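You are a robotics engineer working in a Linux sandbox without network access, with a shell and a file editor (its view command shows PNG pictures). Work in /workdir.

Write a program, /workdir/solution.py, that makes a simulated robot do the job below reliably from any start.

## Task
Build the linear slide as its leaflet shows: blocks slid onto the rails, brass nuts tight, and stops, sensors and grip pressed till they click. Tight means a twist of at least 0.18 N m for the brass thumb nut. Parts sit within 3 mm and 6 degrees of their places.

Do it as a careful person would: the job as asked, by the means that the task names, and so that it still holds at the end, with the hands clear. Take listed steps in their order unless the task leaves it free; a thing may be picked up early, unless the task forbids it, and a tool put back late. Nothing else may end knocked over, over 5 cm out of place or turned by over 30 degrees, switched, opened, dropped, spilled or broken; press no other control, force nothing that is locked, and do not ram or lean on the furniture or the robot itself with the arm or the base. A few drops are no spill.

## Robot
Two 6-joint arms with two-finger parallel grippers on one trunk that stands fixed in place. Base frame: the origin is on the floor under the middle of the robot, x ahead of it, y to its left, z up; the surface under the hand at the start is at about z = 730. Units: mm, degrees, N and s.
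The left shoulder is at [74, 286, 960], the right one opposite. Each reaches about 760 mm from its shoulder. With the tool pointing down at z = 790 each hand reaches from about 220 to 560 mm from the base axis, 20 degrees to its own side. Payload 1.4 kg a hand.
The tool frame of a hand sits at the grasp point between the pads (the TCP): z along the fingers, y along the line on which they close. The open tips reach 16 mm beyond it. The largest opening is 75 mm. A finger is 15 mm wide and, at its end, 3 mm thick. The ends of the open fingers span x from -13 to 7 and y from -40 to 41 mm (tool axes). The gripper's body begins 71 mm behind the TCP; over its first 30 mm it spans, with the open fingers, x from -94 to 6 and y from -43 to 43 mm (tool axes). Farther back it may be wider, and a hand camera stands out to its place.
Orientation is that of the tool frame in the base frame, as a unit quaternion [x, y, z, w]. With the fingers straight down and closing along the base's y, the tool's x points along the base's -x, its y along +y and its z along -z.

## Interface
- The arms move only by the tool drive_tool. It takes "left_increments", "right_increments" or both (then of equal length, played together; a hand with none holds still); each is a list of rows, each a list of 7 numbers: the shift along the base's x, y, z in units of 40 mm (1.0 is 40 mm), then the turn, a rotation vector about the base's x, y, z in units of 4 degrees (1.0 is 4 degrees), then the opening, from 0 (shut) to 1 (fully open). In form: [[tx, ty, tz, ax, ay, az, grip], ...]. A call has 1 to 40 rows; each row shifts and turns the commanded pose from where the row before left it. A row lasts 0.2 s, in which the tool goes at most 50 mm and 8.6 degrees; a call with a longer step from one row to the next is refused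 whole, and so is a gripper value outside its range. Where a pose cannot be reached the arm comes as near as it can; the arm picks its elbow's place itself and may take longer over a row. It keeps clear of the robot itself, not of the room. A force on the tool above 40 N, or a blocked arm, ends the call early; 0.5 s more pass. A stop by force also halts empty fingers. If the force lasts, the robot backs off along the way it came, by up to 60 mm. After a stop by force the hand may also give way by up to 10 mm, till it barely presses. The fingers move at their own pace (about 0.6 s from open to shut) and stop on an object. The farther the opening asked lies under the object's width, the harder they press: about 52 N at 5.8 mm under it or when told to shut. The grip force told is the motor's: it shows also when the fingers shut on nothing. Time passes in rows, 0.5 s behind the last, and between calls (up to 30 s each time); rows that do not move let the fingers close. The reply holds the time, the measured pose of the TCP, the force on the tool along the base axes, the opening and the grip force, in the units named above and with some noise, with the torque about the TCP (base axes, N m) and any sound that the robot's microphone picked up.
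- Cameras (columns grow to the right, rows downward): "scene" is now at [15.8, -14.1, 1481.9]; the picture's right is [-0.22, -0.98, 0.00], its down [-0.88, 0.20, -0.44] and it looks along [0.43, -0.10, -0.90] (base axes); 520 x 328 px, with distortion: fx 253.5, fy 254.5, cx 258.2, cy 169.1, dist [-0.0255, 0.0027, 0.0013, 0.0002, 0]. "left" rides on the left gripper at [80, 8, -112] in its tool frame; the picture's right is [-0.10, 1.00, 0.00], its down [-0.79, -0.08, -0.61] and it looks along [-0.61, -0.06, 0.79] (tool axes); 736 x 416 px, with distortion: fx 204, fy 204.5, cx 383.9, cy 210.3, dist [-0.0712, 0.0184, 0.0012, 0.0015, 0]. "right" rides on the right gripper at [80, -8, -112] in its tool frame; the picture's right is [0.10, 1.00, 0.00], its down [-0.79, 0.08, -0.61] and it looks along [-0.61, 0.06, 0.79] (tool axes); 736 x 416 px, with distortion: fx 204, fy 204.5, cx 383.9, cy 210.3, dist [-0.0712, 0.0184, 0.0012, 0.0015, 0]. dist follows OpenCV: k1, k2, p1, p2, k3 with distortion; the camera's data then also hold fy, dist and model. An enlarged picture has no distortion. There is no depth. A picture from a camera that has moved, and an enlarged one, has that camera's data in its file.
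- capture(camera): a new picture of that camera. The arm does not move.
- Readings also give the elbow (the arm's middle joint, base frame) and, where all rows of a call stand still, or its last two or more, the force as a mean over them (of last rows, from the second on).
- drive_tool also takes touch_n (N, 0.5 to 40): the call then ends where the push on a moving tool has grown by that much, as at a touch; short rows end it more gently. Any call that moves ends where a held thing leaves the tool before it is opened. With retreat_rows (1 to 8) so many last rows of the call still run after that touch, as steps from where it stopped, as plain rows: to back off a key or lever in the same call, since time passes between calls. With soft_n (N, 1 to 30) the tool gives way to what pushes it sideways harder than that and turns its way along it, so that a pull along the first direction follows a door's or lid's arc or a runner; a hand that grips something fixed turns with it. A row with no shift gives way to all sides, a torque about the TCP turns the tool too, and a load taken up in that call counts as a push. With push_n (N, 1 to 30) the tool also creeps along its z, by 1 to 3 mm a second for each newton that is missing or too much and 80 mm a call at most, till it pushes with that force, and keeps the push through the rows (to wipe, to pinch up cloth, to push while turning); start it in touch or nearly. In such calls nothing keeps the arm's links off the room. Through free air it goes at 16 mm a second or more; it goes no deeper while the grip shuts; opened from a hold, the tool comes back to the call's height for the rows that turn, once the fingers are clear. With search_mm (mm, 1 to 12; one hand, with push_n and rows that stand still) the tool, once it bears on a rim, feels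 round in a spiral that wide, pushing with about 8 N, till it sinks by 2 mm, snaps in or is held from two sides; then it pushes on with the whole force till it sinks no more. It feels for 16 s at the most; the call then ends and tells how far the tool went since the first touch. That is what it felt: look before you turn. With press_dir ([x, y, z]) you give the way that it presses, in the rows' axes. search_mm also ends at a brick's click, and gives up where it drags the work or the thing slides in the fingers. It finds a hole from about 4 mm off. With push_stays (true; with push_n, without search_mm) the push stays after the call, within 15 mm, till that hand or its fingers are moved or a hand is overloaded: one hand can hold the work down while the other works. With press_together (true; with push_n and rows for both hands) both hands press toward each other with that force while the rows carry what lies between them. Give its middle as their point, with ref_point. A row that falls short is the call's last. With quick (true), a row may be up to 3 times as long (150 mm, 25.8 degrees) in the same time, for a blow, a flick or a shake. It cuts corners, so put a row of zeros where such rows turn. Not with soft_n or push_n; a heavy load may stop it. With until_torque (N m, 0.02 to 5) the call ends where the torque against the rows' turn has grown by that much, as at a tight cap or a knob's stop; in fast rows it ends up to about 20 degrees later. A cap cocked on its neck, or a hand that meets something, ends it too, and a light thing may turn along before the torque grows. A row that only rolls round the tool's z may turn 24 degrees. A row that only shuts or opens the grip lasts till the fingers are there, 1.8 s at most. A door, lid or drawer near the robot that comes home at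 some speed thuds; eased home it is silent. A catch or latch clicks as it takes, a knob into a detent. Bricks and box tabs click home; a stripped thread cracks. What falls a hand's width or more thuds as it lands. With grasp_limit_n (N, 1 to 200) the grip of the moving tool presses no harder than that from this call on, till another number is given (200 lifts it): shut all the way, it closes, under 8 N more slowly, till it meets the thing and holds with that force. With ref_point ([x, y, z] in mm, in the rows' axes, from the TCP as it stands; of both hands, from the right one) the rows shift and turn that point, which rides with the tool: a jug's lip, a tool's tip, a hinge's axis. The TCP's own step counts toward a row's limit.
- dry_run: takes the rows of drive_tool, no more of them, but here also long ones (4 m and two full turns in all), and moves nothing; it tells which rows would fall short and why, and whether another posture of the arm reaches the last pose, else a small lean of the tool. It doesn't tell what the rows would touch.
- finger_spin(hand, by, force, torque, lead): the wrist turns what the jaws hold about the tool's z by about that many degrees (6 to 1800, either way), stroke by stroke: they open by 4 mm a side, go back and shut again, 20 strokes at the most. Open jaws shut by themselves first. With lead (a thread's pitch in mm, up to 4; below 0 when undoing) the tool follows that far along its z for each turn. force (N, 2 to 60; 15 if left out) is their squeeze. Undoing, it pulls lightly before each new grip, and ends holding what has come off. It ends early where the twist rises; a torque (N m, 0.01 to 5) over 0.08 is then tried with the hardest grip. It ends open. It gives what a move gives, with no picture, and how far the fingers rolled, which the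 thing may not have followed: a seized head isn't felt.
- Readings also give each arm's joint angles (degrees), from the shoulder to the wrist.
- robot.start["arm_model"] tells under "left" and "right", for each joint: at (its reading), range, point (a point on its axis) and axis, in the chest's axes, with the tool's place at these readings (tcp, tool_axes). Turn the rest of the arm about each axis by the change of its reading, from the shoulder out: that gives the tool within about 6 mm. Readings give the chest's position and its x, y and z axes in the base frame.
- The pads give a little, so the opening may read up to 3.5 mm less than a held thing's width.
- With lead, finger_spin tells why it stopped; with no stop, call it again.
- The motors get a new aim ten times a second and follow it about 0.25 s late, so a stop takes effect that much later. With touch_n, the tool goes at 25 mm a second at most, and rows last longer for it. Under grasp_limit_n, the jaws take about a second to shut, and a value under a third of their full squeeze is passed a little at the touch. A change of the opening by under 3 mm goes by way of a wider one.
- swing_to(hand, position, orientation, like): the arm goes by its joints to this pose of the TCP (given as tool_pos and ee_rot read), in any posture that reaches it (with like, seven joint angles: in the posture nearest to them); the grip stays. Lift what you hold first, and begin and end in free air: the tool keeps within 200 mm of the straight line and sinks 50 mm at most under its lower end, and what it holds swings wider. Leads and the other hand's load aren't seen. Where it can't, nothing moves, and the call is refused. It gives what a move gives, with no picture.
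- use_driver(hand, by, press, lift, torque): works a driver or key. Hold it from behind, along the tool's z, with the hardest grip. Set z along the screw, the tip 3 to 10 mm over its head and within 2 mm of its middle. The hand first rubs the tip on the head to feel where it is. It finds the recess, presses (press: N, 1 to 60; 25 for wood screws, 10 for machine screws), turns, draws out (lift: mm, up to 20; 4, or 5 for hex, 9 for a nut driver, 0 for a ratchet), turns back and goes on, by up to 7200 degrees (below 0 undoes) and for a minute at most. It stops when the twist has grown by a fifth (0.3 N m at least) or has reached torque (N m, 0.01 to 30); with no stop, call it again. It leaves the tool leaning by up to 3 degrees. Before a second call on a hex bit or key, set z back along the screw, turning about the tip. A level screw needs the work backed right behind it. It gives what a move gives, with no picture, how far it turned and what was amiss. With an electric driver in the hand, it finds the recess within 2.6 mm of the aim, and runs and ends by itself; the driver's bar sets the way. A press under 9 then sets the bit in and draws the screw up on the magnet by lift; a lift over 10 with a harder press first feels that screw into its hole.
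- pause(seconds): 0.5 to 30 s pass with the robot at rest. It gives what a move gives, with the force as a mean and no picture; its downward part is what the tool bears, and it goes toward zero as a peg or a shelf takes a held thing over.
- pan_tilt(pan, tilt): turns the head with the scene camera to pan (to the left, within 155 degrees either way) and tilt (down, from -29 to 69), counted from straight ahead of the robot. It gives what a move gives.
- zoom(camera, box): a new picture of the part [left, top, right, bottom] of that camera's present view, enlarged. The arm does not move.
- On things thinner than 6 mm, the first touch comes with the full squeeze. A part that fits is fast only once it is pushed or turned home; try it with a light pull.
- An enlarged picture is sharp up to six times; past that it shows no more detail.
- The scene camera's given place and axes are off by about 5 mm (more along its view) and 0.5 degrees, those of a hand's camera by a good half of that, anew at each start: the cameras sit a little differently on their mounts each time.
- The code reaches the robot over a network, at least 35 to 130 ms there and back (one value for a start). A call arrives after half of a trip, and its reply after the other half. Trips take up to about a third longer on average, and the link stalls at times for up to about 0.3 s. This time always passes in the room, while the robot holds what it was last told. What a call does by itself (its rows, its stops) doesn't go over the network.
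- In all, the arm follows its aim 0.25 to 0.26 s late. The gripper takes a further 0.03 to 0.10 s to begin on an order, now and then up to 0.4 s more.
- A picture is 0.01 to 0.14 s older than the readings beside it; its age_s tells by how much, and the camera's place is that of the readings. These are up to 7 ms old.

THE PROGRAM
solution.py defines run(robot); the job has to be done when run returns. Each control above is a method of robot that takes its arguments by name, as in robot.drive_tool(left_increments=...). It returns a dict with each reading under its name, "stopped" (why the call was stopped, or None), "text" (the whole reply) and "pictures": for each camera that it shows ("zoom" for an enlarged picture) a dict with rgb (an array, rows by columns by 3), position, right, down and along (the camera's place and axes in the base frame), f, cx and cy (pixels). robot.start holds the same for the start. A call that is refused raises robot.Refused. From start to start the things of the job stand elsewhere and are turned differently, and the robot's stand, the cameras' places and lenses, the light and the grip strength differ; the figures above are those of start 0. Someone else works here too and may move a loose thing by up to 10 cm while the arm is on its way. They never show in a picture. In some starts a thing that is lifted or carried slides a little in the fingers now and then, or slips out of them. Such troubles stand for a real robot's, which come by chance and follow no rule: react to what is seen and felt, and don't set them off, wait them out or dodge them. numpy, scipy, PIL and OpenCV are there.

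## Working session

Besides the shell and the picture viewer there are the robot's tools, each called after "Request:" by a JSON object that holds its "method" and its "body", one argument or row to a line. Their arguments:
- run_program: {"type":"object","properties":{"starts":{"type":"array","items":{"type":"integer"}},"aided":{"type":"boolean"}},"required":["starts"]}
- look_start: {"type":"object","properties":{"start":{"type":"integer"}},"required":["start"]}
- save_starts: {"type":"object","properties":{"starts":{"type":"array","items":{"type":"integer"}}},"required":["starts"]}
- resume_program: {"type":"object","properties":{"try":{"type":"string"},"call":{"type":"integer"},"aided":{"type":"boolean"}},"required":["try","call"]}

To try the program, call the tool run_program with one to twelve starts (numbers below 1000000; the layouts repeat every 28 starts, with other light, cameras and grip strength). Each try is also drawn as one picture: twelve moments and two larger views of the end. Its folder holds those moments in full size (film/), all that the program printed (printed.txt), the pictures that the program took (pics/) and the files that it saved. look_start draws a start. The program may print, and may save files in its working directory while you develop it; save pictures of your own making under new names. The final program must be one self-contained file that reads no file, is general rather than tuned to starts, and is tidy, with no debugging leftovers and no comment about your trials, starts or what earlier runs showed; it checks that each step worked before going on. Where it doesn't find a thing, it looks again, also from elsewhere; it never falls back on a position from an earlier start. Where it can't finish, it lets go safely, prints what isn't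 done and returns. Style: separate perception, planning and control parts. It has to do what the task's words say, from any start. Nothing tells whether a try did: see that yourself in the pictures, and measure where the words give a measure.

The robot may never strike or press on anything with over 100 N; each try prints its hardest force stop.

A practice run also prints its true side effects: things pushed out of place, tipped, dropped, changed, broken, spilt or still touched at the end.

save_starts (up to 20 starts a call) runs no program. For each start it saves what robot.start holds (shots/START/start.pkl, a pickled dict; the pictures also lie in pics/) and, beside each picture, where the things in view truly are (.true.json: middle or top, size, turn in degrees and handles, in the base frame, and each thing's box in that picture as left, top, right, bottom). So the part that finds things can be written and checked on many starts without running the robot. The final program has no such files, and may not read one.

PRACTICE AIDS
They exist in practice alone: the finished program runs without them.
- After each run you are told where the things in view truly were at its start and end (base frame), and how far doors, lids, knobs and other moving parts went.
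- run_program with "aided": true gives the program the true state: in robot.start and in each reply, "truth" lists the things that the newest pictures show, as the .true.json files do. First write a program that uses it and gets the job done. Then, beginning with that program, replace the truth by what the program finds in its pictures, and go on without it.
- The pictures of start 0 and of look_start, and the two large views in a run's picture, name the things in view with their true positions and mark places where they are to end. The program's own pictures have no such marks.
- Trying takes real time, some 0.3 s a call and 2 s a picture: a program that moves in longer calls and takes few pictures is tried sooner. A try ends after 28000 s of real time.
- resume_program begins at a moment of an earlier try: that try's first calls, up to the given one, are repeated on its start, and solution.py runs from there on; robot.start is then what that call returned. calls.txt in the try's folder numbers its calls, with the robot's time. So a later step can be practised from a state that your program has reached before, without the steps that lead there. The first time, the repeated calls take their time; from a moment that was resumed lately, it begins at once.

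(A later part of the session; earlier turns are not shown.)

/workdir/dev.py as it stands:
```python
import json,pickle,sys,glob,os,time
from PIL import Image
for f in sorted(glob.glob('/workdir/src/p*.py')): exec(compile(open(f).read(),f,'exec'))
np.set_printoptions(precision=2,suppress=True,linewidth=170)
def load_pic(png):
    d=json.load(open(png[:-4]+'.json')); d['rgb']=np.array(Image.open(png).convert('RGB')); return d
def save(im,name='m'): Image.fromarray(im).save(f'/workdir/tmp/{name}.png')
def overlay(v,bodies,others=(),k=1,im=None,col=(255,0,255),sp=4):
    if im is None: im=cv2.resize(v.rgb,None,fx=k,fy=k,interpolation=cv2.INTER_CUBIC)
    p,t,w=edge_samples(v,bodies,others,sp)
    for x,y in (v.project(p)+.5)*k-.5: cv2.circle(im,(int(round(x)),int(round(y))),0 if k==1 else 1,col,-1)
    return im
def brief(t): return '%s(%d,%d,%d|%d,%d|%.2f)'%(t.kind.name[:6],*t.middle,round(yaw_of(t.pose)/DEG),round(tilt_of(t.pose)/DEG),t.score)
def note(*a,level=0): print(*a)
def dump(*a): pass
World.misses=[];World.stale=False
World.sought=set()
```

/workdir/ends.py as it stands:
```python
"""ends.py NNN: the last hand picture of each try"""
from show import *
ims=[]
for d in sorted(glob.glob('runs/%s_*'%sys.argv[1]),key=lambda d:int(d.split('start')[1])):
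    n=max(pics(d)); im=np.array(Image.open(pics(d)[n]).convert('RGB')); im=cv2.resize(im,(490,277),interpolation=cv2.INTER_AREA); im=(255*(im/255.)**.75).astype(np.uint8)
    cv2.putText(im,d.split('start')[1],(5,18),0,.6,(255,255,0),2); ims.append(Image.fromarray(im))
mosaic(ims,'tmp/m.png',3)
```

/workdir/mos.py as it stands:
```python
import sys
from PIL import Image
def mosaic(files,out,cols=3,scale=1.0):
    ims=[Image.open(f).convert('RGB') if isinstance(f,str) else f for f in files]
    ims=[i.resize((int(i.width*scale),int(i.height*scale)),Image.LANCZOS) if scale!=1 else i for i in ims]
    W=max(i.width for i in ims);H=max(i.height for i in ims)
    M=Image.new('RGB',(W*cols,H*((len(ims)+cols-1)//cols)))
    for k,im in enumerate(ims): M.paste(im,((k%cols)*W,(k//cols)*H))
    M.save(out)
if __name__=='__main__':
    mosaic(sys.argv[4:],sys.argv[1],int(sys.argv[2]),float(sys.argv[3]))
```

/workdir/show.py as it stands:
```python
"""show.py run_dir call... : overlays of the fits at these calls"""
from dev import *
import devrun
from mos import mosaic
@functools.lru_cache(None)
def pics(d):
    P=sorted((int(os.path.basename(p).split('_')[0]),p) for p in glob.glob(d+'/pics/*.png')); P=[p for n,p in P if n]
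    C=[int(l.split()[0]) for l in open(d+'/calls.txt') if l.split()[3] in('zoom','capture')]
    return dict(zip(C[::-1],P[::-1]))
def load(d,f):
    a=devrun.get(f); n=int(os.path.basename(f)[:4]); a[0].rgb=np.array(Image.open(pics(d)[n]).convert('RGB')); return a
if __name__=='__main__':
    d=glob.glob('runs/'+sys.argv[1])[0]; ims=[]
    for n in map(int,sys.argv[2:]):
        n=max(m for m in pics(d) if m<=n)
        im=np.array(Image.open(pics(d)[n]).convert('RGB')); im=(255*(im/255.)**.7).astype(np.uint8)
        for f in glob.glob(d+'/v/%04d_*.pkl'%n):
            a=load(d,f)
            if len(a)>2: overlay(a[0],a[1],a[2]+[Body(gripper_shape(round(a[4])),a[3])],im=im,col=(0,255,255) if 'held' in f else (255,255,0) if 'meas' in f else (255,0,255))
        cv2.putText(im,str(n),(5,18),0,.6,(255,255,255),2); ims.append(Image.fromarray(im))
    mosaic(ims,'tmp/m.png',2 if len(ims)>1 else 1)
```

Request:
{"method": "run_program", "body": {
  "starts": [170,171,172,173,175,176,177,178,179,180,192,193]
}}

```text
start 170: the program ran to its end; ended at 3745 s after 2289 calls; force stops 0; side effects: ls nut0 on the floor; picture: runs/056_start170/film.png
truly, at the start (base frame, mm): slide bed middle [455.0, -22.0, 742.0], turned -90.0 degrees; slide rail middle [299.0, 40.0, 737.0], turned -86.0 degrees; slide rail middle [254.0, 23.0, 737.0], turned -94.0 degrees; runner block middle [582.0, -175.0, 751.0], turned 94.0 degrees; runner block middle [534.0, -275.0, 751.0], turned -10.0 degrees; runner block middle [651.0, -352.0, 751.0], turned 141.0 degrees; runner block middle [446.0, -349.0, 751.0], turned -95.0 degrees; slide table middle [477.0, 258.0, 748.0], turned -175.0 degrees; white scale bar middle [346.0, 261.0, 737.0], turned -88.0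 degrees; brass thumb nut middle [233.0, -147.0, 737.0], turned -141.0 degrees; red end stop middle [606.0, -112.0, 749.0], turned -149.0 degrees; brass thumb nut middle [433.0, -288.0, 737.0], turned -101.0 degrees; red end stop middle [305.0, -167.0, 749.0], turned 138.0 degrees; brass thumb nut middle [316.0, -353.0, 737.0], turned -174.0 degrees; red end stop middle [283.0, -230.0, 749.0], turned -145.0 degrees; brass thumb nut middle [525.0, -378.0, 737.0], turned -163.0 degrees
truly, at the end (base frame, mm): slide bed middle [455.0, -22.0, 742.0], turned -90.0 degrees; slide rail middle [419.0, -22.0, 751.0], turned -90.0 degrees; slide rail middle [491.0, -22.0, 751.0], turned -90.0 degrees; runner block middle [419.0, 8.0, 767.0], turned 90.0 degrees; runner block middle [491.0, 10.0, 767.0], turned 90.0 degrees; runner block middle [491.0, -48.0, 767.0], turned -90.0 degrees; runner block middle [419.0, -50.0, 767.0], turned 90.0 degrees; slide table middle [455.0, -20.0, 786.0], turned 91.0 degrees; white scale bar middle [346.0, 261.0, 737.0], turned -88.0 degrees; red end stop middle [419.0, -108.0, 755.0], turned -104.0 degrees; brass thumb nut middle [491.0, 10.0, 784.0], turned 95.0 degrees; red end stop middle [491.0, 64.0, 755.0], turned 168.0 degrees; brass thumb nut middle [419.0, 8.0, 784.0], turned -159.0 degrees; red end stop middle [419.0, 64.0, 755.0], turned -144.0 degrees; brass thumb nut middle [491.0, -48.0, 784.0], turned 70.0 degrees; red end stop middle [491.0, -108.0, 755.0], turned 131.0 degrees
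Stopped: could not find a nut
Not done: nuts, grip, sensors, scale bar

start 171: the program ran to its end; ended at 2373 s after 1484 calls; force stops 0; side effects: none; picture: runs/056_start171/film.png
truly, at the start (base frame, mm): slide bed middle [505.0, 78.0, 742.0], turned -90.0 degrees; slide rail middle [379.0, 25.0, 737.0], turned -89.0 degrees; slide rail middle [310.0, 39.0, 737.0], turned -106.0 degrees; runner block middle [566.0, -180.0, 751.0], turned -83.0 degrees; runner block middle [723.0, -242.0, 751.0], turned -93.0 degrees; runner block middle [496.0, -133.0, 751.0], turned -95.0 degrees; runner block middle [628.0, -272.0, 751.0], turned -63.0 degrees; slide table middle [646.0, 382.0, 748.0], turned 39.0 degrees; white scale bar middle [422.0, 374.0, 737.0], turned 118.0 degrees; brass thumb nut middle [365.0, -130.0, 737.0], turned -23.0 degrees; red end stop middle [456.0, -299.0, 753.0], turned 45.0 degrees; brass thumb nut middle [374.0, -182.0, 737.0], turned 55.0 degrees; red end stop middle [328.0, -279.0, 749.0], turned 89.0 degrees; brass thumb nut middle [299.0, -191.0, 737.0], turned 109.0 degrees; red end stop middle [377.0, -249.0, 749.0], turned -156.0 degrees; brass thumb nut middle [656.0, -179.0, 737.0], turned 34.0 degrees
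truly, at the end (base frame, mm): slide bed middle [505.0, 78.0, 742.0], turned -90.0 degrees; slide rail middle [541.0, 78.0, 751.0], turned -90.0 degrees; slide rail middle [469.0, 78.0, 751.0], turned -90.0 degrees; runner block middle [541.0, 49.0, 767.0], turned -89.0 degrees; runner block middle [469.0, 49.0, 767.0], turned -89.0 degrees; runner block middle [541.0, 106.0, 767.0], turned -91.0 degrees; runner block middle [469.0, 107.0, 767.0], turned -89.0 degrees; slide table middle [505.0, 78.0, 786.0], turned 90.0 degrees; white scale bar middle [433.0, 78.0, 751.0], turned -90.0 degrees; brass thumb nut middle [469.0, 107.0, 783.0], turned 57.0 degrees; red end stop middle [469.0, -8.0, 755.0], turned -106.0 degrees; brass thumb nut middle [541.0, 49.0, 783.0], turned 87.0 degrees; red end stop middle [469.0, 164.0, 755.0], turned 104.0 degrees; brass thumb nut middle [541.0, 106.0, 783.0], turned 165.0 degrees; red end stop middle [541.0, 164.0, 755.0], turned -157.0 degrees; brass thumb nut middle [469.0, 49.0, 783.0], turned 71.0 degrees
The slide is built.

start 172: the program ran to its end; ended at 2061 s after 1205 calls; force stops 0; side effects: none; picture: runs/056_start172/film.png
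truly, at the start (base frame, mm): slide bed middle [455.0, 128.0, 742.0], turned -90.0 degrees; slide rail middle [311.0, 114.0, 737.0], turned -86.0 degrees; slide rail middle [270.0, 67.0, 737.0], turned -88.0 degrees; runner block middle [582.0, -94.0, 751.0], turned -89.0 degrees; runner block middle [546.0, -195.0, 751.0], turned -78.0 degrees; runner block middle [486.0, -100.0, 751.0], turned -158.0 degrees; runner block middle [476.0, -215.0, 751.0], turned -93.0 degrees; slide table middle [504.0, 374.0, 748.0], turned -7.0 degrees; white scale bar middle [330.0, 433.0, 737.0], turned 118.0 degrees; brass thumb nut middle [309.0, -141.0, 737.0], turned -180.0 degrees; red end stop middle [584.0, 35.0, 749.0], turned -87.0 degrees; brass thumb nut middle [328.0, -48.0, 737.0], turned -115.0 degrees; red end stop middle [358.0, -202.0, 753.0], turned 156.0 degrees; brass thumb nut middle [280.0, -70.0, 737.0], turned 96.0 degrees; red end stop middle [695.0, -201.0, 749.0], turned 65.0 degrees; brass thumb nut middle [279.0, -191.0, 737.0], turned -23.0 degrees
truly, at the end (base frame, mm): slide bed middle [455.0, 128.0, 742.0], turned -90.0 degrees; slide rail middle [419.0, 128.0, 751.0], turned -90.0 degrees; slide rail middle [491.0, 128.0, 751.0], turned -90.0 degrees; runner block middle [419.0, 157.0, 767.0], turned -91.0 degrees; runner block middle [420.0, 100.0, 767.0], turned -91.0 degrees; runner block middle [491.0, 156.0, 767.0], turned -91.0 degrees; runner block middle [492.0, 100.0, 767.0], turned -91.0 degrees; slide table middle [456.0, 128.0, 786.0], turned -90.0 degrees; white scale bar middle [383.0, 128.0, 751.0], turned -90.0 degrees; brass thumb nut middle [491.0, 156.0, 783.0], turned -120.0 degrees; red end stop middle [419.0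, 214.0, 755.0], turned -117.0 degrees; brass thumb nut middle [492.0, 100.0, 783.0], turned 142.0 degrees; red end stop middle [491.0, 42.0, 755.0], turned -175.0 degrees; brass thumb nut middle [420.0, 100.0, 783.0], turned 130.0 degrees; red end stop middle [419.0, 42.0, 755.0], turned 49.0 degrees; brass thumb nut middle [419.0, 157.0, 783.0], turned 84.0 degrees
The slide is built.

start 173: the program ran to its end; ended at 1978 s after 1151 calls; force stops 0; side effects: none; picture: runs/056_start173/film.png
truly, at the start (base frame, mm): slide bed middle [405.0, 28.0, 742.0], turned -90.0 degrees; slide rail middle [257.0, 1.0, 737.0], turned 88.0 degrees; slide rail middle [217.0, 36.0, 737.0], turned -91.0 degrees; runner block middle [498.0, -191.0, 751.0], turned -78.0 degrees; runner block middle [589.0, -285.0, 751.0], turned 59.0 degrees; runner block middle [409.0, -255.0, 751.0], turned 102.0 degrees; runner block middle [410.0, -341.0, 751.0], turned -78.0 degrees; slide table middle [261.0, 273.0, 748.0], turned 80.0 degrees; white scale bar middle [330.0, 429.0, 737.0], turned -9.0 degrees; brass thumb nut middle [185.0, -129.0, 737.0], turned 138.0 degrees; red end stop middle [484.0, -370.0, 749.0], turned 12.0 degrees; brass thumb nut middle [224.0, -237.0, 737.0], turned 10.0 degrees; red end stop middle [259.0, -163.0, 749.0], turned -177.0 degrees; brass thumb nut middle [194.0, -322.0, 737.0], turned -39.0 degrees; red end stop middle [173.0, -7.0, 749.0], turned 114.0 degrees; brass thumb nut middle [246.0, -305.0, 737.0], turned -118.0 degrees
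truly, at the end (base frame, mm): slide bed middle [405.0, 28.0, 742.0], turned -90.0 degrees; slide rail middle [441.0, 28.0, 751.0], turned 90.0 degrees; slide rail middle [369.0, 28.0, 751.0], turned -90.0 degrees; runner block middle [370.0, 0.0, 767.0], turned -91.0 degrees; runner block middle [441.0, 58.0, 767.0], turned 89.0 degrees; runner block middle [369.0, 57.0, 767.0], turned -90.0 degrees; runner block middle [442.0, 0.0, 767.0], turned 90.0 degrees; slide table middle [406.0, 29.0, 786.0], turned 91.0 degrees; white scale bar middle [332.0, 28.0, 751.0], turned -90.0 degrees; brass thumb nut middle [369.0, 57.0, 783.0], turned -131.0 degrees; red end stop middle [441.0, -58.0, 755.0], turned 56.0 degrees; brass thumb nut middle [442.0, 0.0, 783.0], turned -44.0 degrees; red end stop middle [441.0, 114.0, 755.0], turned -132.0 degrees; brass thumb nut middle [370.0, 0.0, 783.0], turned 115.0 degrees; red end stop middle [369.0, 114.0, 755.0], turned -81.0 degrees; brass thumb nut middle [441.0, 58.0, 783.0], turned -113.0 degrees
The slide is built.

start 175: the program ran to its end; ended at 2386 s after 1489 calls; force stops 0; side effects: none; picture: runs/056_start175/film.png
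truly, at the start (base frame, mm): slide bed middle [470.0, -83.0, 742.0], turned 88.0 degrees; slide rail middle [334.0, 24.0, 737.0], turned -91.0 degrees; slide rail middle [231.0, -1.0, 737.0], turned -94.0 degrees; runner block middle [732.0, -407.0, 751.0], turned -141.0 degrees; runner block middle [269.0, -387.0, 751.0], turned 128.0 degrees; runner block middle [532.0, -427.0, 751.0], turned 24.0 degrees; runner block middle [450.0, -417.0, 751.0], turned -99.0 degrees; slide table middle [629.0, 284.0, 748.0], turned -73.0 degrees; white scale bar middle [430.0, 241.0, 737.0], turned 106.0 degrees; brass thumb nut middle [665.0, -298.0, 737.0], turned 106.0 degrees; red end stop middle [284.0, -441.0, 749.0], turned -119.0 degrees; brass thumb nut middle [266.0, -196.0, 737.0], turned 130.0 degrees; red end stop middle [429.0, -306.0, 749.0], turned 72.0 degrees; brass thumb nut middle [329.0, -247.0, 737.0], turned -135.0 degrees; red end stop middle [516.0, -297.0, 749.0], turned -59.0 degrees; brass thumb nut middle [590.0, -302.0, 737.0], turned -110.0 degrees
truly, at the end (base frame, mm): slide bed middle [470.0, -83.0, 742.0], turned 88.0 degrees; slide rail middle [506.0, -84.0, 751.0], turned -92.0 degrees; slide rail middle [434.0, -82.0, 751.0], turned -92.0 degrees; runner block middle [433.0, -110.0, 767.0], turned -93.0 degrees; runner block middle [505.0, -113.0, 767.0], turned -93.0 degrees; runner block middle [507.0, -56.0, 767.0], turned 87.0 degrees; runner block middle [435.0, -54.0, 767.0], turned 87.0 degrees; slide table middle [470.0, -83.0, 786.0], turned -91.0 degrees; white scale bar middle [542.0, -85.0, 751.0], turned 88.0 degrees; brass thumb nut middle [433.0, -110.0, 783.0], turned -161.0 degrees; red end stop middle [431.0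, -168.0, 755.0], turned 178.0 degrees; brass thumb nut middle [505.0, -113.0, 783.0], turned 73.0 degrees; red end stop middle [509.0, 2.0, 755.0], turned 115.0 degrees; brass thumb nut middle [507.0, -56.0, 783.0], turned -112.0 degrees; red end stop middle [503.0, -170.0, 755.0], turned -46.0 degrees; brass thumb nut middle [435.0, -54.0, 783.0], turned -70.0 degrees
The slide is built.

start 176: the program ran to its end; ended at 1933 s after 1074 calls; force stops 0; side effects: none; picture: runs/056_start176/film.png
truly, at the start (base frame, mm): slide bed middle [405.0, -72.0, 742.0], turned -90.0 degrees; slide rail middle [267.0, -35.0, 737.0], turned -96.0 degrees; slide rail middle [202.0, -23.0, 737.0], turned 100.0 degrees; runner block middle [474.0, -295.0, 751.0], turned -102.0 degrees; runner block middle [479.0, -378.0, 751.0], turned 130.0 degrees; runner block middle [401.0, -323.0, 751.0], turned -77.0 degrees; runner block middle [558.0, -368.0, 751.0], turned -19.0 degrees; slide table middle [494.0, 270.0, 748.0], turned -82.0 degrees; white scale bar middle [284.0, 287.0, 737.0], turned 25.0 degrees; brass thumb nut middle [189.0, -293.0, 737.0], turned 55.0 degrees; red end stop middle [267.0, -186.0, 749.0], turned -89.0 degrees; brass thumb nut middle [234.0, -410.0, 737.0], turned 75.0 degrees; red end stop middle [631.0, -352.0, 749.0], turned 36.0 degrees; brass thumb nut middle [402.0, -400.0, 737.0], turned 61.0 degrees; red end stop middle [223.0, -348.0, 749.0], turned 70.0 degrees; brass thumb nut middle [223.0, -184.0, 737.0], turned -102.0 degrees
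truly, at the end (base frame, mm): slide bed middle [405.0, -72.0, 742.0], turned -90.0 degrees; slide rail middle [441.0, -72.0, 751.0], turned -90.0 degrees; slide rail middle [369.0, -72.0, 751.0], turned 90.0 degrees; runner block middle [369.0, -102.0, 767.0], turned -91.0 degrees; runner block middle [441.0, -101.0, 767.0], turned -90.0 degrees; runner block middle [369.0, -44.0, 767.0], turned 89.0 degrees; runner block middle [441.0, -44.0, 767.0], turned 90.0 degrees; slide table middle [406.0, -73.0, 786.0], turned -90.0 degrees; white scale bar middle [332.0, -72.0, 751.0], turned -90.0 degrees; brass thumb nut middle [369.0, -102.0, 783.0], turned 147.0 degrees; red end stop middle [441.0, 14.0, 755.0], turned -104.0 degrees; brass thumb nut middle [441.0, -101.0, 783.0], turned -101.0 degrees; red end stop middle [369.0, -158.0, 755.0], turned 50.0 degrees; brass thumb nut middle [441.0, -44.0, 783.0], turned 155.0 degrees; red end stop middle [369.0, 14.0, 755.0], turned -155.0 degrees; brass thumb nut middle [369.0, -44.0, 783.0], turned 0.0 degrees
The slide is built.

start 177: the program ran to its end; ended at 2139 s after 1199 calls; force stops 0; side effects: none; picture: runs/056_start177/film.png
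truly, at the start (base frame, mm): slide bed middle [455.0, -22.0, 742.0], turned -90.0 degrees; slide rail middle [333.0, -54.0, 737.0], turned -85.0 degrees; slide rail middle [256.0, -11.0, 737.0], turned 70.0 degrees; runner block middle [241.0, -176.0, 751.0], turned 176.0 degrees; runner block middle [522.0, -307.0, 751.0], turned 25.0 degrees; runner block middle [444.0, -237.0, 751.0], turned 89.0 degrees; runner block middle [465.0, -383.0, 751.0], turned 90.0 degrees; slide table middle [524.0, 323.0, 748.0], turned -136.0 degrees; white scale bar middle [336.0, 253.0, 737.0], turned 50.0 degrees; brass thumb nut middle [223.0, -243.0, 737.0], turned -26.0 degrees; brass thumb nut middle [274.0, -273.0, 737.0], turned 83.0 degrees; red end stop middle [293.0, -274.0, 742.0], turned -36.0 degrees; brass thumb nut middle [297.0, -341.0, 737.0], turned -11.0 degrees; red end stop middle [346.0, -370.0, 749.0], turned -122.0 degrees; brass thumb nut middle [231.0, -356.0, 737.0], turned -113.0 degrees; red end stop middle [643.0, -271.0, 749.0], turned -44.0 degrees
truly, at the end (base frame, mm): slide bed middle [455.0, -22.0, 742.0], turned -90.0 degrees; slide rail middle [419.0, -22.0, 751.0], turned -90.0 degrees; slide rail middle [491.0, -22.0, 751.0], turned 90.0 degrees; runner block middle [420.0, -50.0, 767.0], turned -90.0 degrees; runner block middle [491.0, 7.0, 767.0], turned 89.0 degrees; runner block middle [420.0, 7.0, 767.0], turned 89.0 degrees; runner block middle [491.0, -51.0, 767.0], turned -89.0 degrees; slide table middle [455.0, -22.0, 786.0], turned -90.0 degrees; white scale bar middle [382.0, -22.0, 751.0], turned -90.0 degrees; brass thumb nut middle [420.0, -50.0, 783.0], turned 157.0 degrees; red end stop middle [491.0, -108.0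, 755.0], turned 47.0 degrees; brass thumb nut middle [491.0, -51.0, 783.0], turned 96.0 degrees; red end stop middle [419.0, -108.0, 755.0], turned 30.0 degrees; brass thumb nut middle [491.0, 7.0, 783.0], turned 106.0 degrees; red end stop middle [491.0, 64.0, 755.0], turned -61.0 degrees; brass thumb nut middle [420.0, 7.0, 783.0], turned 70.0 degrees
The slide is built.

start 178: the program ran to its end; ended at 2057 s after 1178 calls; force stops 0; side effects: none; picture: runs/056_start178/film.png
truly, at the start (base frame, mm): slide bed middle [405.0, 28.0, 742.0], turned -90.0 degrees; slide rail middle [277.0, 4.0, 737.0], turned -96.0 degrees; slide rail middle [215.0, 52.0, 737.0], turned -101.0 degrees; runner block middle [635.0, -312.0, 751.0], turned 41.0 degrees; runner block middle [247.0, -258.0, 751.0], turned 112.0 degrees; runner block middle [398.0, -236.0, 751.0], turned -92.0 degrees; runner block middle [265.0, -181.0, 751.0], turned 1.0 degrees; slide table middle [316.0, 350.0, 748.0], turned 61.0 degrees; white scale bar middle [307.0, 234.0, 737.0], turned 8.0 degrees; brass thumb nut middle [532.0, -184.0, 737.0], turned -72.0 degrees; red end stop middle [479.0, -243.0, 749.0], turned 177.0 degrees; brass thumb nut middle [193.0, -91.0, 737.0], turned 56.0 degrees; red end stop middle [549.0, -106.0, 749.0], turned -65.0 degrees; brass thumb nut middle [528.0, -295.0, 737.0], turned 157.0 degrees; red end stop middle [422.0, -339.0, 749.0], turned 178.0 degrees; brass thumb nut middle [463.0, -173.0, 737.0], turned 131.0 degrees
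truly, at the end (base frame, mm): slide bed middle [405.0, 28.0, 742.0], turned -90.0 degrees; slide rail middle [441.0, 28.0, 751.0], turned -90.0 degrees; slide rail middle [369.0, 28.0, 751.0], turned -90.0 degrees; runner block middle [441.0, 57.0, 767.0], turned 89.0 degrees; runner block middle [369.0, 0.0, 767.0], turned -90.0 degrees; runner block middle [441.0, 0.0, 767.0], turned -90.0 degrees; runner block middle [368.0, 57.0, 767.0], turned 90.0 degrees; slide table middle [405.0, 28.0, 786.0], turned 90.0 degrees; white scale bar middle [332.0, 28.0, 751.0], turned -90.0 degrees; brass thumb nut middle [368.0, 57.0, 783.0], turned 47.0 degrees; red end stop middle [369.0, 114.0, 755.0], turned -139.0 degrees; brass thumb nut middle [369.0, 0.0, 783.0], turned 178.0 degrees; red end stop middle [369.0, -58.0, 755.0], turned -95.0 degrees; brass thumb nut middle [441.0, 57.0, 783.0], turned -136.0 degrees; red end stop middle [441.0, -58.0, 755.0], turned -152.0 degrees; brass thumb nut middle [441.0, 0.0, 783.0], turned -139.0 degrees
The slide is built.

start 179: the program ran to its end; ended at 2186 s after 1321 calls; force stops 0; side effects: none; picture: runs/056_start179/film.png
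truly, at the start (base frame, mm): slide bed middle [505.0, 128.0, 742.0], turned -90.0 degrees; slide rail middle [380.0, 111.0, 737.0], turned -96.0 degrees; slide rail middle [317.0, 136.0, 737.0], turned -91.0 degrees; runner block middle [713.0, -144.0, 751.0], turned -11.0 degrees; runner block middle [541.0, -281.0, 751.0], turned -46.0 degrees; runner block middle [365.0, -137.0, 751.0], turned 87.0 degrees; runner block middle [693.0, -264.0, 751.0], turned -132.0 degrees; slide table middle [684.0, 468.0, 748.0], turned 24.0 degrees; white scale bar middle [342.0, 535.0, 737.0], turned 171.0 degrees; brass thumb nut middle [289.0, -147.0, 737.0], turned -67.0 degrees; red end stop middle [268.0, 51.0, 749.0], turned 21.0 degrees; brass thumb nut middle [330.0, 4.0, 737.0], turned -90.0 degrees; red end stop middle [602.0, -122.0, 749.0], turned -118.0 degrees; brass thumb nut middle [279.0, -36.0, 737.0], turned -47.0 degrees; red end stop middle [597.0, -177.0, 749.0], turned -94.0 degrees; brass thumb nut middle [485.0, -154.0, 737.0], turned 123.0 degrees
truly, at the end (base frame, mm): slide bed middle [505.0, 128.0, 742.0], turned -90.0 degrees; slide rail middle [541.0, 128.0, 751.0], turned -90.0 degrees; slide rail middle [469.0, 128.0, 751.0], turned -90.0 degrees; runner block middle [469.0, 100.0, 767.0], turned -90.0 degrees; runner block middle [541.0, 98.0, 767.0], turned 89.0 degrees; runner block middle [541.0, 155.0, 767.0], turned 89.0 degrees; runner block middle [469.0, 156.0, 767.0], turned -90.0 degrees; slide table middle [504.0, 128.0, 786.0], turned -91.0 degrees; white scale bar middle [433.0, 127.0, 751.0], turned -90.0 degrees; brass thumb nut middle [541.0, 98.0, 783.0], turned -13.0 degrees; red end stop middle [541.0, 214.0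, 755.0], turned 80.0 degrees; brass thumb nut middle [541.0, 155.0, 783.0], turned -28.0 degrees; red end stop middle [469.0, 42.0, 755.0], turned -74.0 degrees; brass thumb nut middle [469.0, 156.0, 783.0], turned 36.0 degrees; red end stop middle [469.0, 214.0, 755.0], turned -49.0 degrees; brass thumb nut middle [469.0, 100.0, 783.0], turned -176.0 degrees
The slide is built.

start 180: the program ran to its end; ended at 2172 s after 1277 calls; force stops 0; side effects: none; picture: runs/056_start180/film.png
truly, at the start (base frame, mm): slide bed middle [505.0, 128.0, 742.0], turned -90.0 degrees; slide rail middle [377.0, 194.0, 737.0], turned -94.0 degrees; slide rail middle [319.0, 188.0, 737.0], turned -93.0 degrees; runner block middle [628.0, -93.0, 751.0], turned 83.0 degrees; runner block middle [678.0, -210.0, 751.0], turned -74.0 degrees; runner block middle [540.0, -113.0, 751.0], turned 62.0 degrees; runner block middle [508.0, -212.0, 751.0], turned -96.0 degrees; slide table middle [524.0, 402.0, 748.0], turned 1.0 degrees; white scale bar middle [422.0, 507.0, 737.0], turned -15.0 degrees; brass thumb nut middle [347.0, -126.0, 737.0], turned -37.0 degrees; red end stop middle [628.0, 110.0, 749.0], turned 38.0 degrees; brass thumb nut middle [302.0, -175.0, 737.0], turned -164.0 degrees; red end stop middle [361.0, -68.0, 749.0], turned 37.0 degrees; brass thumb nut middle [333.0, 5.0, 737.0], turned 25.0 degrees; red end stop middle [585.0, -246.0, 749.0], turned -116.0 degrees; brass thumb nut middle [283.0, -119.0, 737.0], turned -41.0 degrees
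truly, at the end (base frame, mm): slide bed middle [505.0, 128.0, 742.0], turned -90.0 degrees; slide rail middle [469.0, 128.0, 751.0], turned -90.0 degrees; slide rail middle [541.0, 128.0, 751.0], turned -90.0 degrees; runner block middle [469.0, 156.0, 767.0], turned 89.0 degrees; runner block middle [469.0, 99.0, 767.0], turned -91.0 degrees; runner block middle [541.0, 157.0, 767.0], turned 89.0 degrees; runner block middle [541.0, 100.0, 767.0], turned -91.0 degrees; slide table middle [506.0, 128.0, 786.0], turned -90.0 degrees; white scale bar middle [433.0, 128.0, 751.0], turned -90.0 degrees; brass thumb nut middle [541.0, 100.0, 783.0], turned 30.0 degrees; red end stop middle [541.0, 42.0, 755.0], turned -8.0 degrees; brass thumb nut middle [469.0, 99.0, 783.0], turned -72.0 degrees; red end stop middle [541.0, 214.0, 755.0], turned 83.0 degrees; brass thumb nut middle [469.0, 156.0, 783.0], turned 116.0 degrees; red end stop middle [469.0, 42.0, 755.0], turned -71.0 degrees; brass thumb nut middle [541.0, 157.0, 783.0], turned 31.0 degrees
The slide is built.

start 192: the program ran to its end; ended at 2003 s after 1195 calls; force stops 0; side effects: none; picture: runs/056_start192/film.png
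truly, at the start (base frame, mm): slide bed middle [455.0, 78.0, 742.0], turned -90.0 degrees; slide rail middle [326.0, 44.0, 737.0], turned -94.0 degrees; slide rail middle [247.0, 109.0, 737.0], turned 103.0 degrees; runner block middle [488.0, -137.0, 751.0], turned -93.0 degrees; runner block middle [515.0, -217.0, 751.0], turned -114.0 degrees; runner block middle [669.0, -221.0, 751.0], turned 101.0 degrees; runner block middle [504.0, -304.0, 751.0], turned -3.0 degrees; slide table middle [475.0, 396.0, 748.0], turned -127.0 degrees; white scale bar middle [294.0, 309.0, 737.0], turned 56.0 degrees; brass thumb nut middle [316.0, -104.0, 737.0], turned 173.0 degrees; red end stop middle [280.0, -148.0, 749.0], turned -4.0 degrees; brass thumb nut middle [454.0, -203.0, 737.0], turned 66.0 degrees; red end stop middle [436.0, -157.0, 749.0], turned 92.0 degrees; brass thumb nut middle [236.0, -95.0, 737.0], turned -148.0 degrees; red end stop middle [612.0, -177.0, 749.0], turned 104.0 degrees; brass thumb nut middle [312.0, -194.0, 737.0], turned -4.0 degrees
truly, at the end (base frame, mm): slide bed middle [455.0, 78.0, 742.0], turned -90.0 degrees; slide rail middle [419.0, 78.0, 751.0], turned -90.0 degrees; slide rail middle [491.0, 78.0, 751.0], turned 90.0 degrees; runner block middle [491.0, 107.0, 767.0], turned -91.0 degrees; runner block middle [419.0, 106.0, 767.0], turned -91.0 degrees; runner block middle [419.0, 49.0, 767.0], turned 89.0 degrees; runner block middle [491.0, 50.0, 767.0], turned 89.0 degrees; slide table middle [455.0, 78.0, 786.0], turned -90.0 degrees; white scale bar middle [383.0, 78.0, 751.0], turned -90.0 degrees; brass thumb nut middle [491.0, 107.0, 783.0], turned -134.0 degrees; red end stop middle [491.0, 164.0, 755.0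], turned 41.0 degrees; brass thumb nut middle [419.0, 49.0, 783.0], turned 21.0 degrees; red end stop middle [491.0, -8.0, 755.0], turned 107.0 degrees; brass thumb nut middle [491.0, 50.0, 783.0], turned -39.0 degrees; red end stop middle [419.0, -8.0, 755.0], turned 104.0 degrees; brass thumb nut middle [419.0, 106.0, 783.0], turned 90.0 degrees
The slide is built.

start 193: the program ran to its end; ended at 2152 s after 1279 calls; force stops 0; side effects: none; picture: runs/056_start193/film.png
truly, at the start (base frame, mm): slide bed middle [505.0, 128.0, 742.0], turned -90.0 degrees; slide rail middle [378.0, 127.0, 737.0], turned -90.0 degrees; slide rail middle [268.0, 141.0, 737.0], turned -87.0 degrees; runner block middle [589.0, -95.0, 751.0], turned 103.0 degrees; runner block middle [598.0, -281.0, 751.0], turned -39.0 degrees; runner block middle [347.0, -87.0, 751.0], turned 18.0 degrees; runner block middle [500.0, -161.0, 751.0], turned -61.0 degrees; slide table middle [567.0, 409.0, 748.0], turned 2.0 degrees; white scale bar middle [444.0, 383.0, 737.0], turned -94.0 degrees; brass thumb nut middle [278.0, -40.0, 737.0], turned 8.0 degrees; red end stop middle [639.0, -29.0, 749.0], turned 179.0 degrees; brass thumb nut middle [320.0, -228.0, 737.0], turned 14.0 degrees; red end stop middle [726.0, -85.0, 749.0], turned 2.0 degrees; brass thumb nut middle [584.0, -215.0, 737.0], turned 159.0 degrees; red end stop middle [374.0, -175.0, 749.0], turned -99.0 degrees; brass thumb nut middle [490.0, -94.0, 737.0], turned -106.0 degrees
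truly, at the end (base frame, mm): slide bed middle [505.0, 128.0, 742.0], turned -90.0 degrees; slide rail middle [469.0, 128.0, 751.0], turned -90.0 degrees; slide rail middle [541.0, 128.0, 751.0], turned -90.0 degrees; runner block middle [469.0, 100.0, 767.0], turned 91.0 degrees; runner block middle [541.0, 100.0, 767.0], turned 90.0 degrees; runner block middle [541.0, 156.0, 767.0], turned -91.0 degrees; runner block middle [469.0, 157.0, 767.0], turned -90.0 degrees; slide table middle [504.0, 129.0, 786.0], turned -90.0 degrees; white scale bar middle [432.0, 128.0, 751.0], turned -90.0 degrees; brass thumb nut middle [541.0, 156.0, 783.0], turned 9.0 degrees; red end stop middle [541.0, 42.0, 755.0], turned -151.0 degrees; brass thumb nut middle [469.0, 157.0, 783.0], turned 123.0 degrees; red end stop middle [469.0, 42.0, 755.0], turned 31.0 degrees; brass thumb nut middle [469.0, 100.0, 783.0], turned -151.0 degrees; red end stop middle [541.0, 214.0, 755.0], turned -99.0 degrees; brass thumb nut middle [541.0, 100.0, 783.0], turned -51.0 degrees
The slide is built.
```

```bash
cd /workdir; ./P ends.py 056; cmp solution.py old/solution_056.py && echo same
```

```text
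same
```

View /workdir/tmp/m.png

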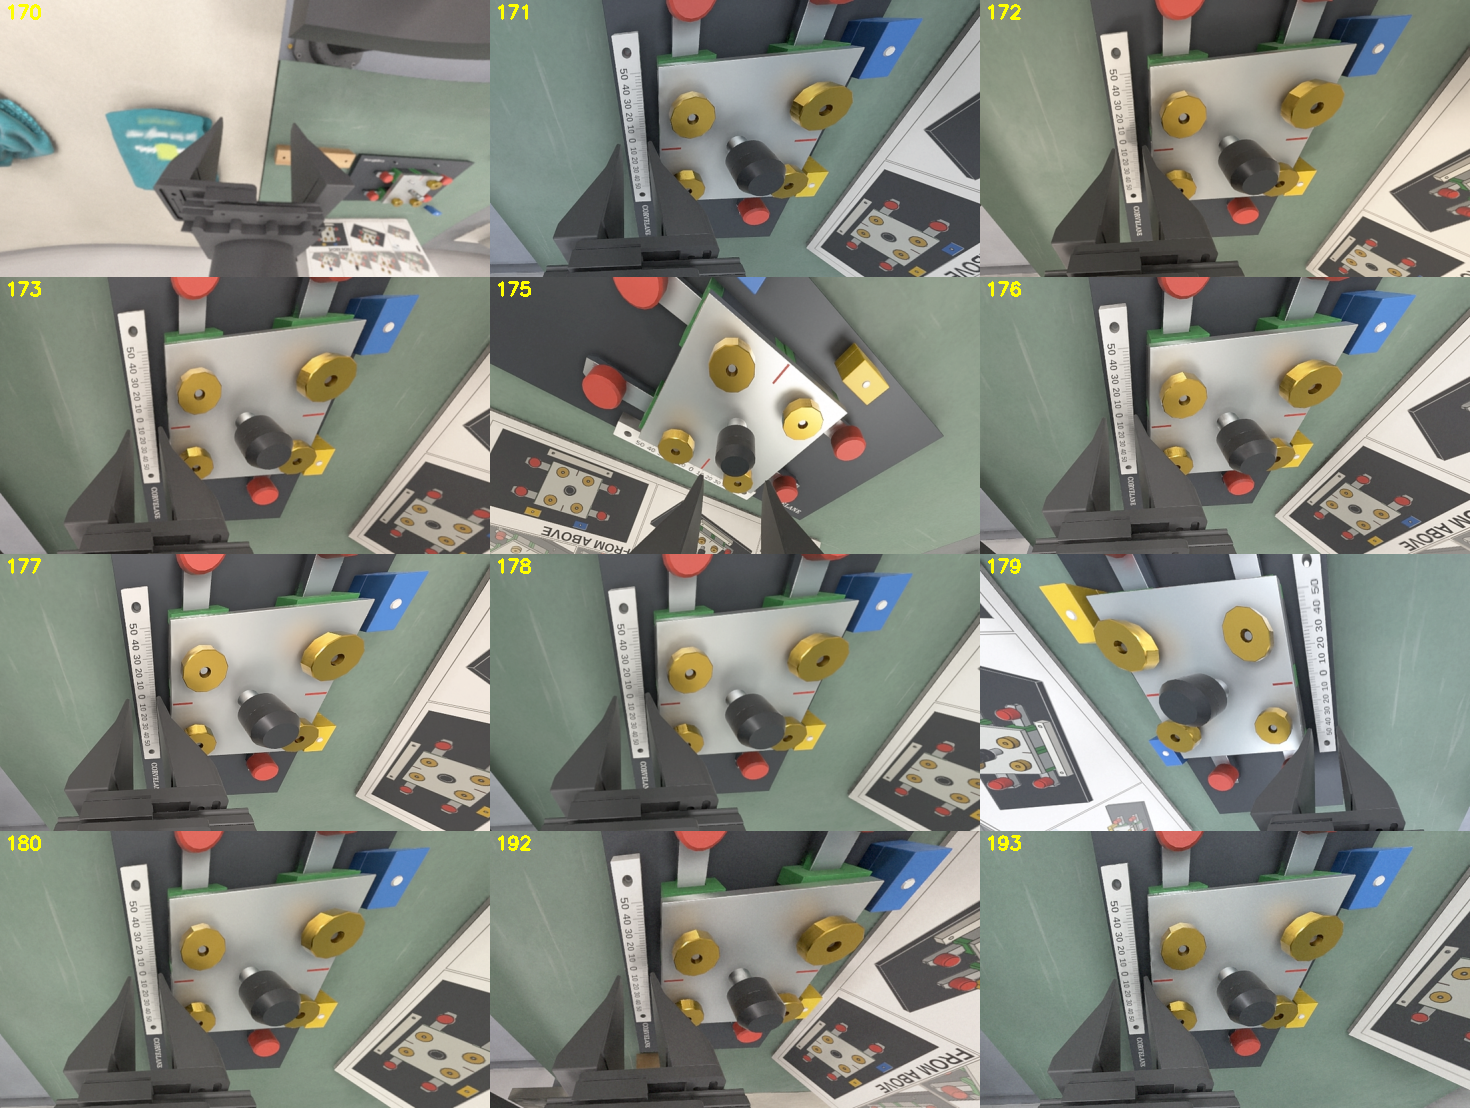

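```bash
cd /workdir && timeout 40 python - <<'EOF'
L=[l.split() for l in open('runs/056_start170/calls.txt')]
P=[int(l[0]) for l in L if l[3]=='pan_tilt']; print(P)
n=[p for p in P if p>600][0]
pics=[int(l[0]) for l in L if l[3] in('zoom','capture') and int(l[0])<n][-6:]
print(' '.join(l[0]+':'+l[3][:5] for l in L[n-24:n])); open('tmp/n.txt','w').write(' '.join(map(str,pics)))
EOF
timeout 40 ./P show.py 056_start170 $(cat tmp/n.txt)
```

```text
[5, 106, 613, 999, 1060, 1122, 1184, 1246, 1308, 1370, 1432, 1494, 1556, 1618, 1680, 1742, 1804, 1858, 1919, 1981, 2043, 2105, 2167, 2229]
590:drive 591:drive 592:zoom 593:drive 594:drive 595:swing 596:zoom 597:drive 598:zoom 599:drive 600:zoom 601:drive 602:drive 603:drive 604:drive 605:drive 606:drive 607:drive 608:drive 609:swing 610:captu 611:zoom 612:drive 613:pan_t
```

View /workdir/tmp/m.png

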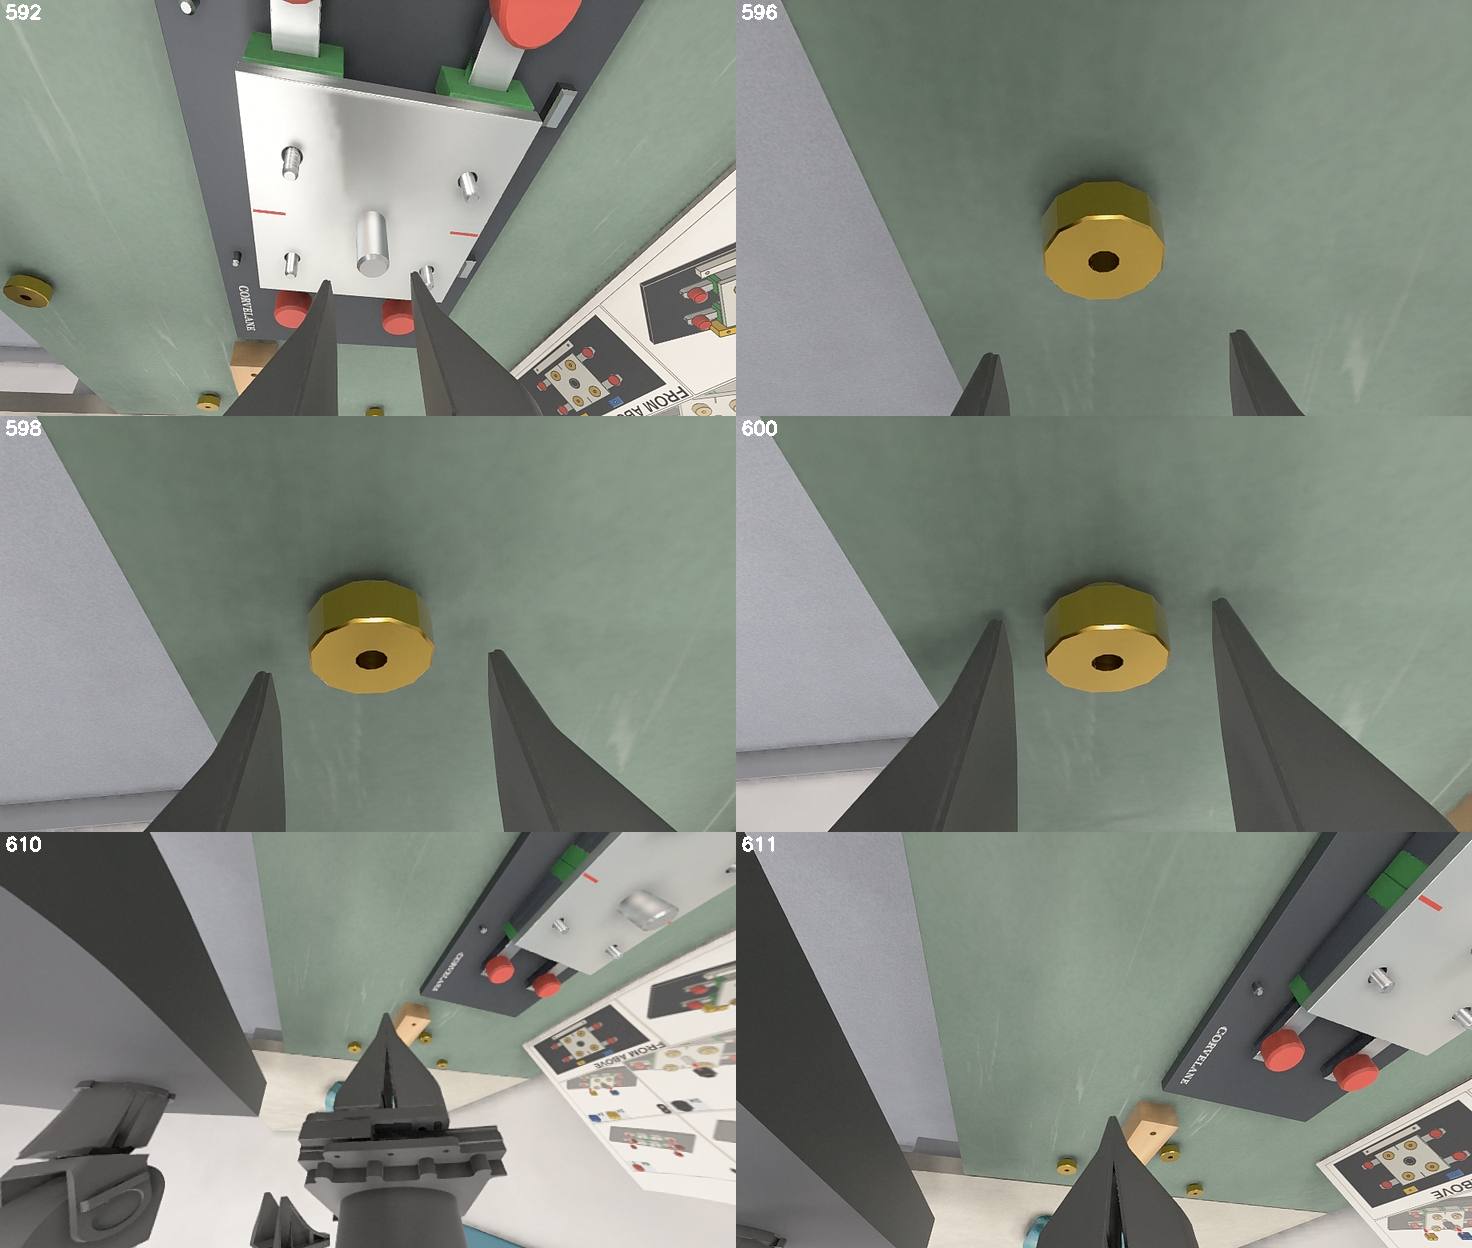

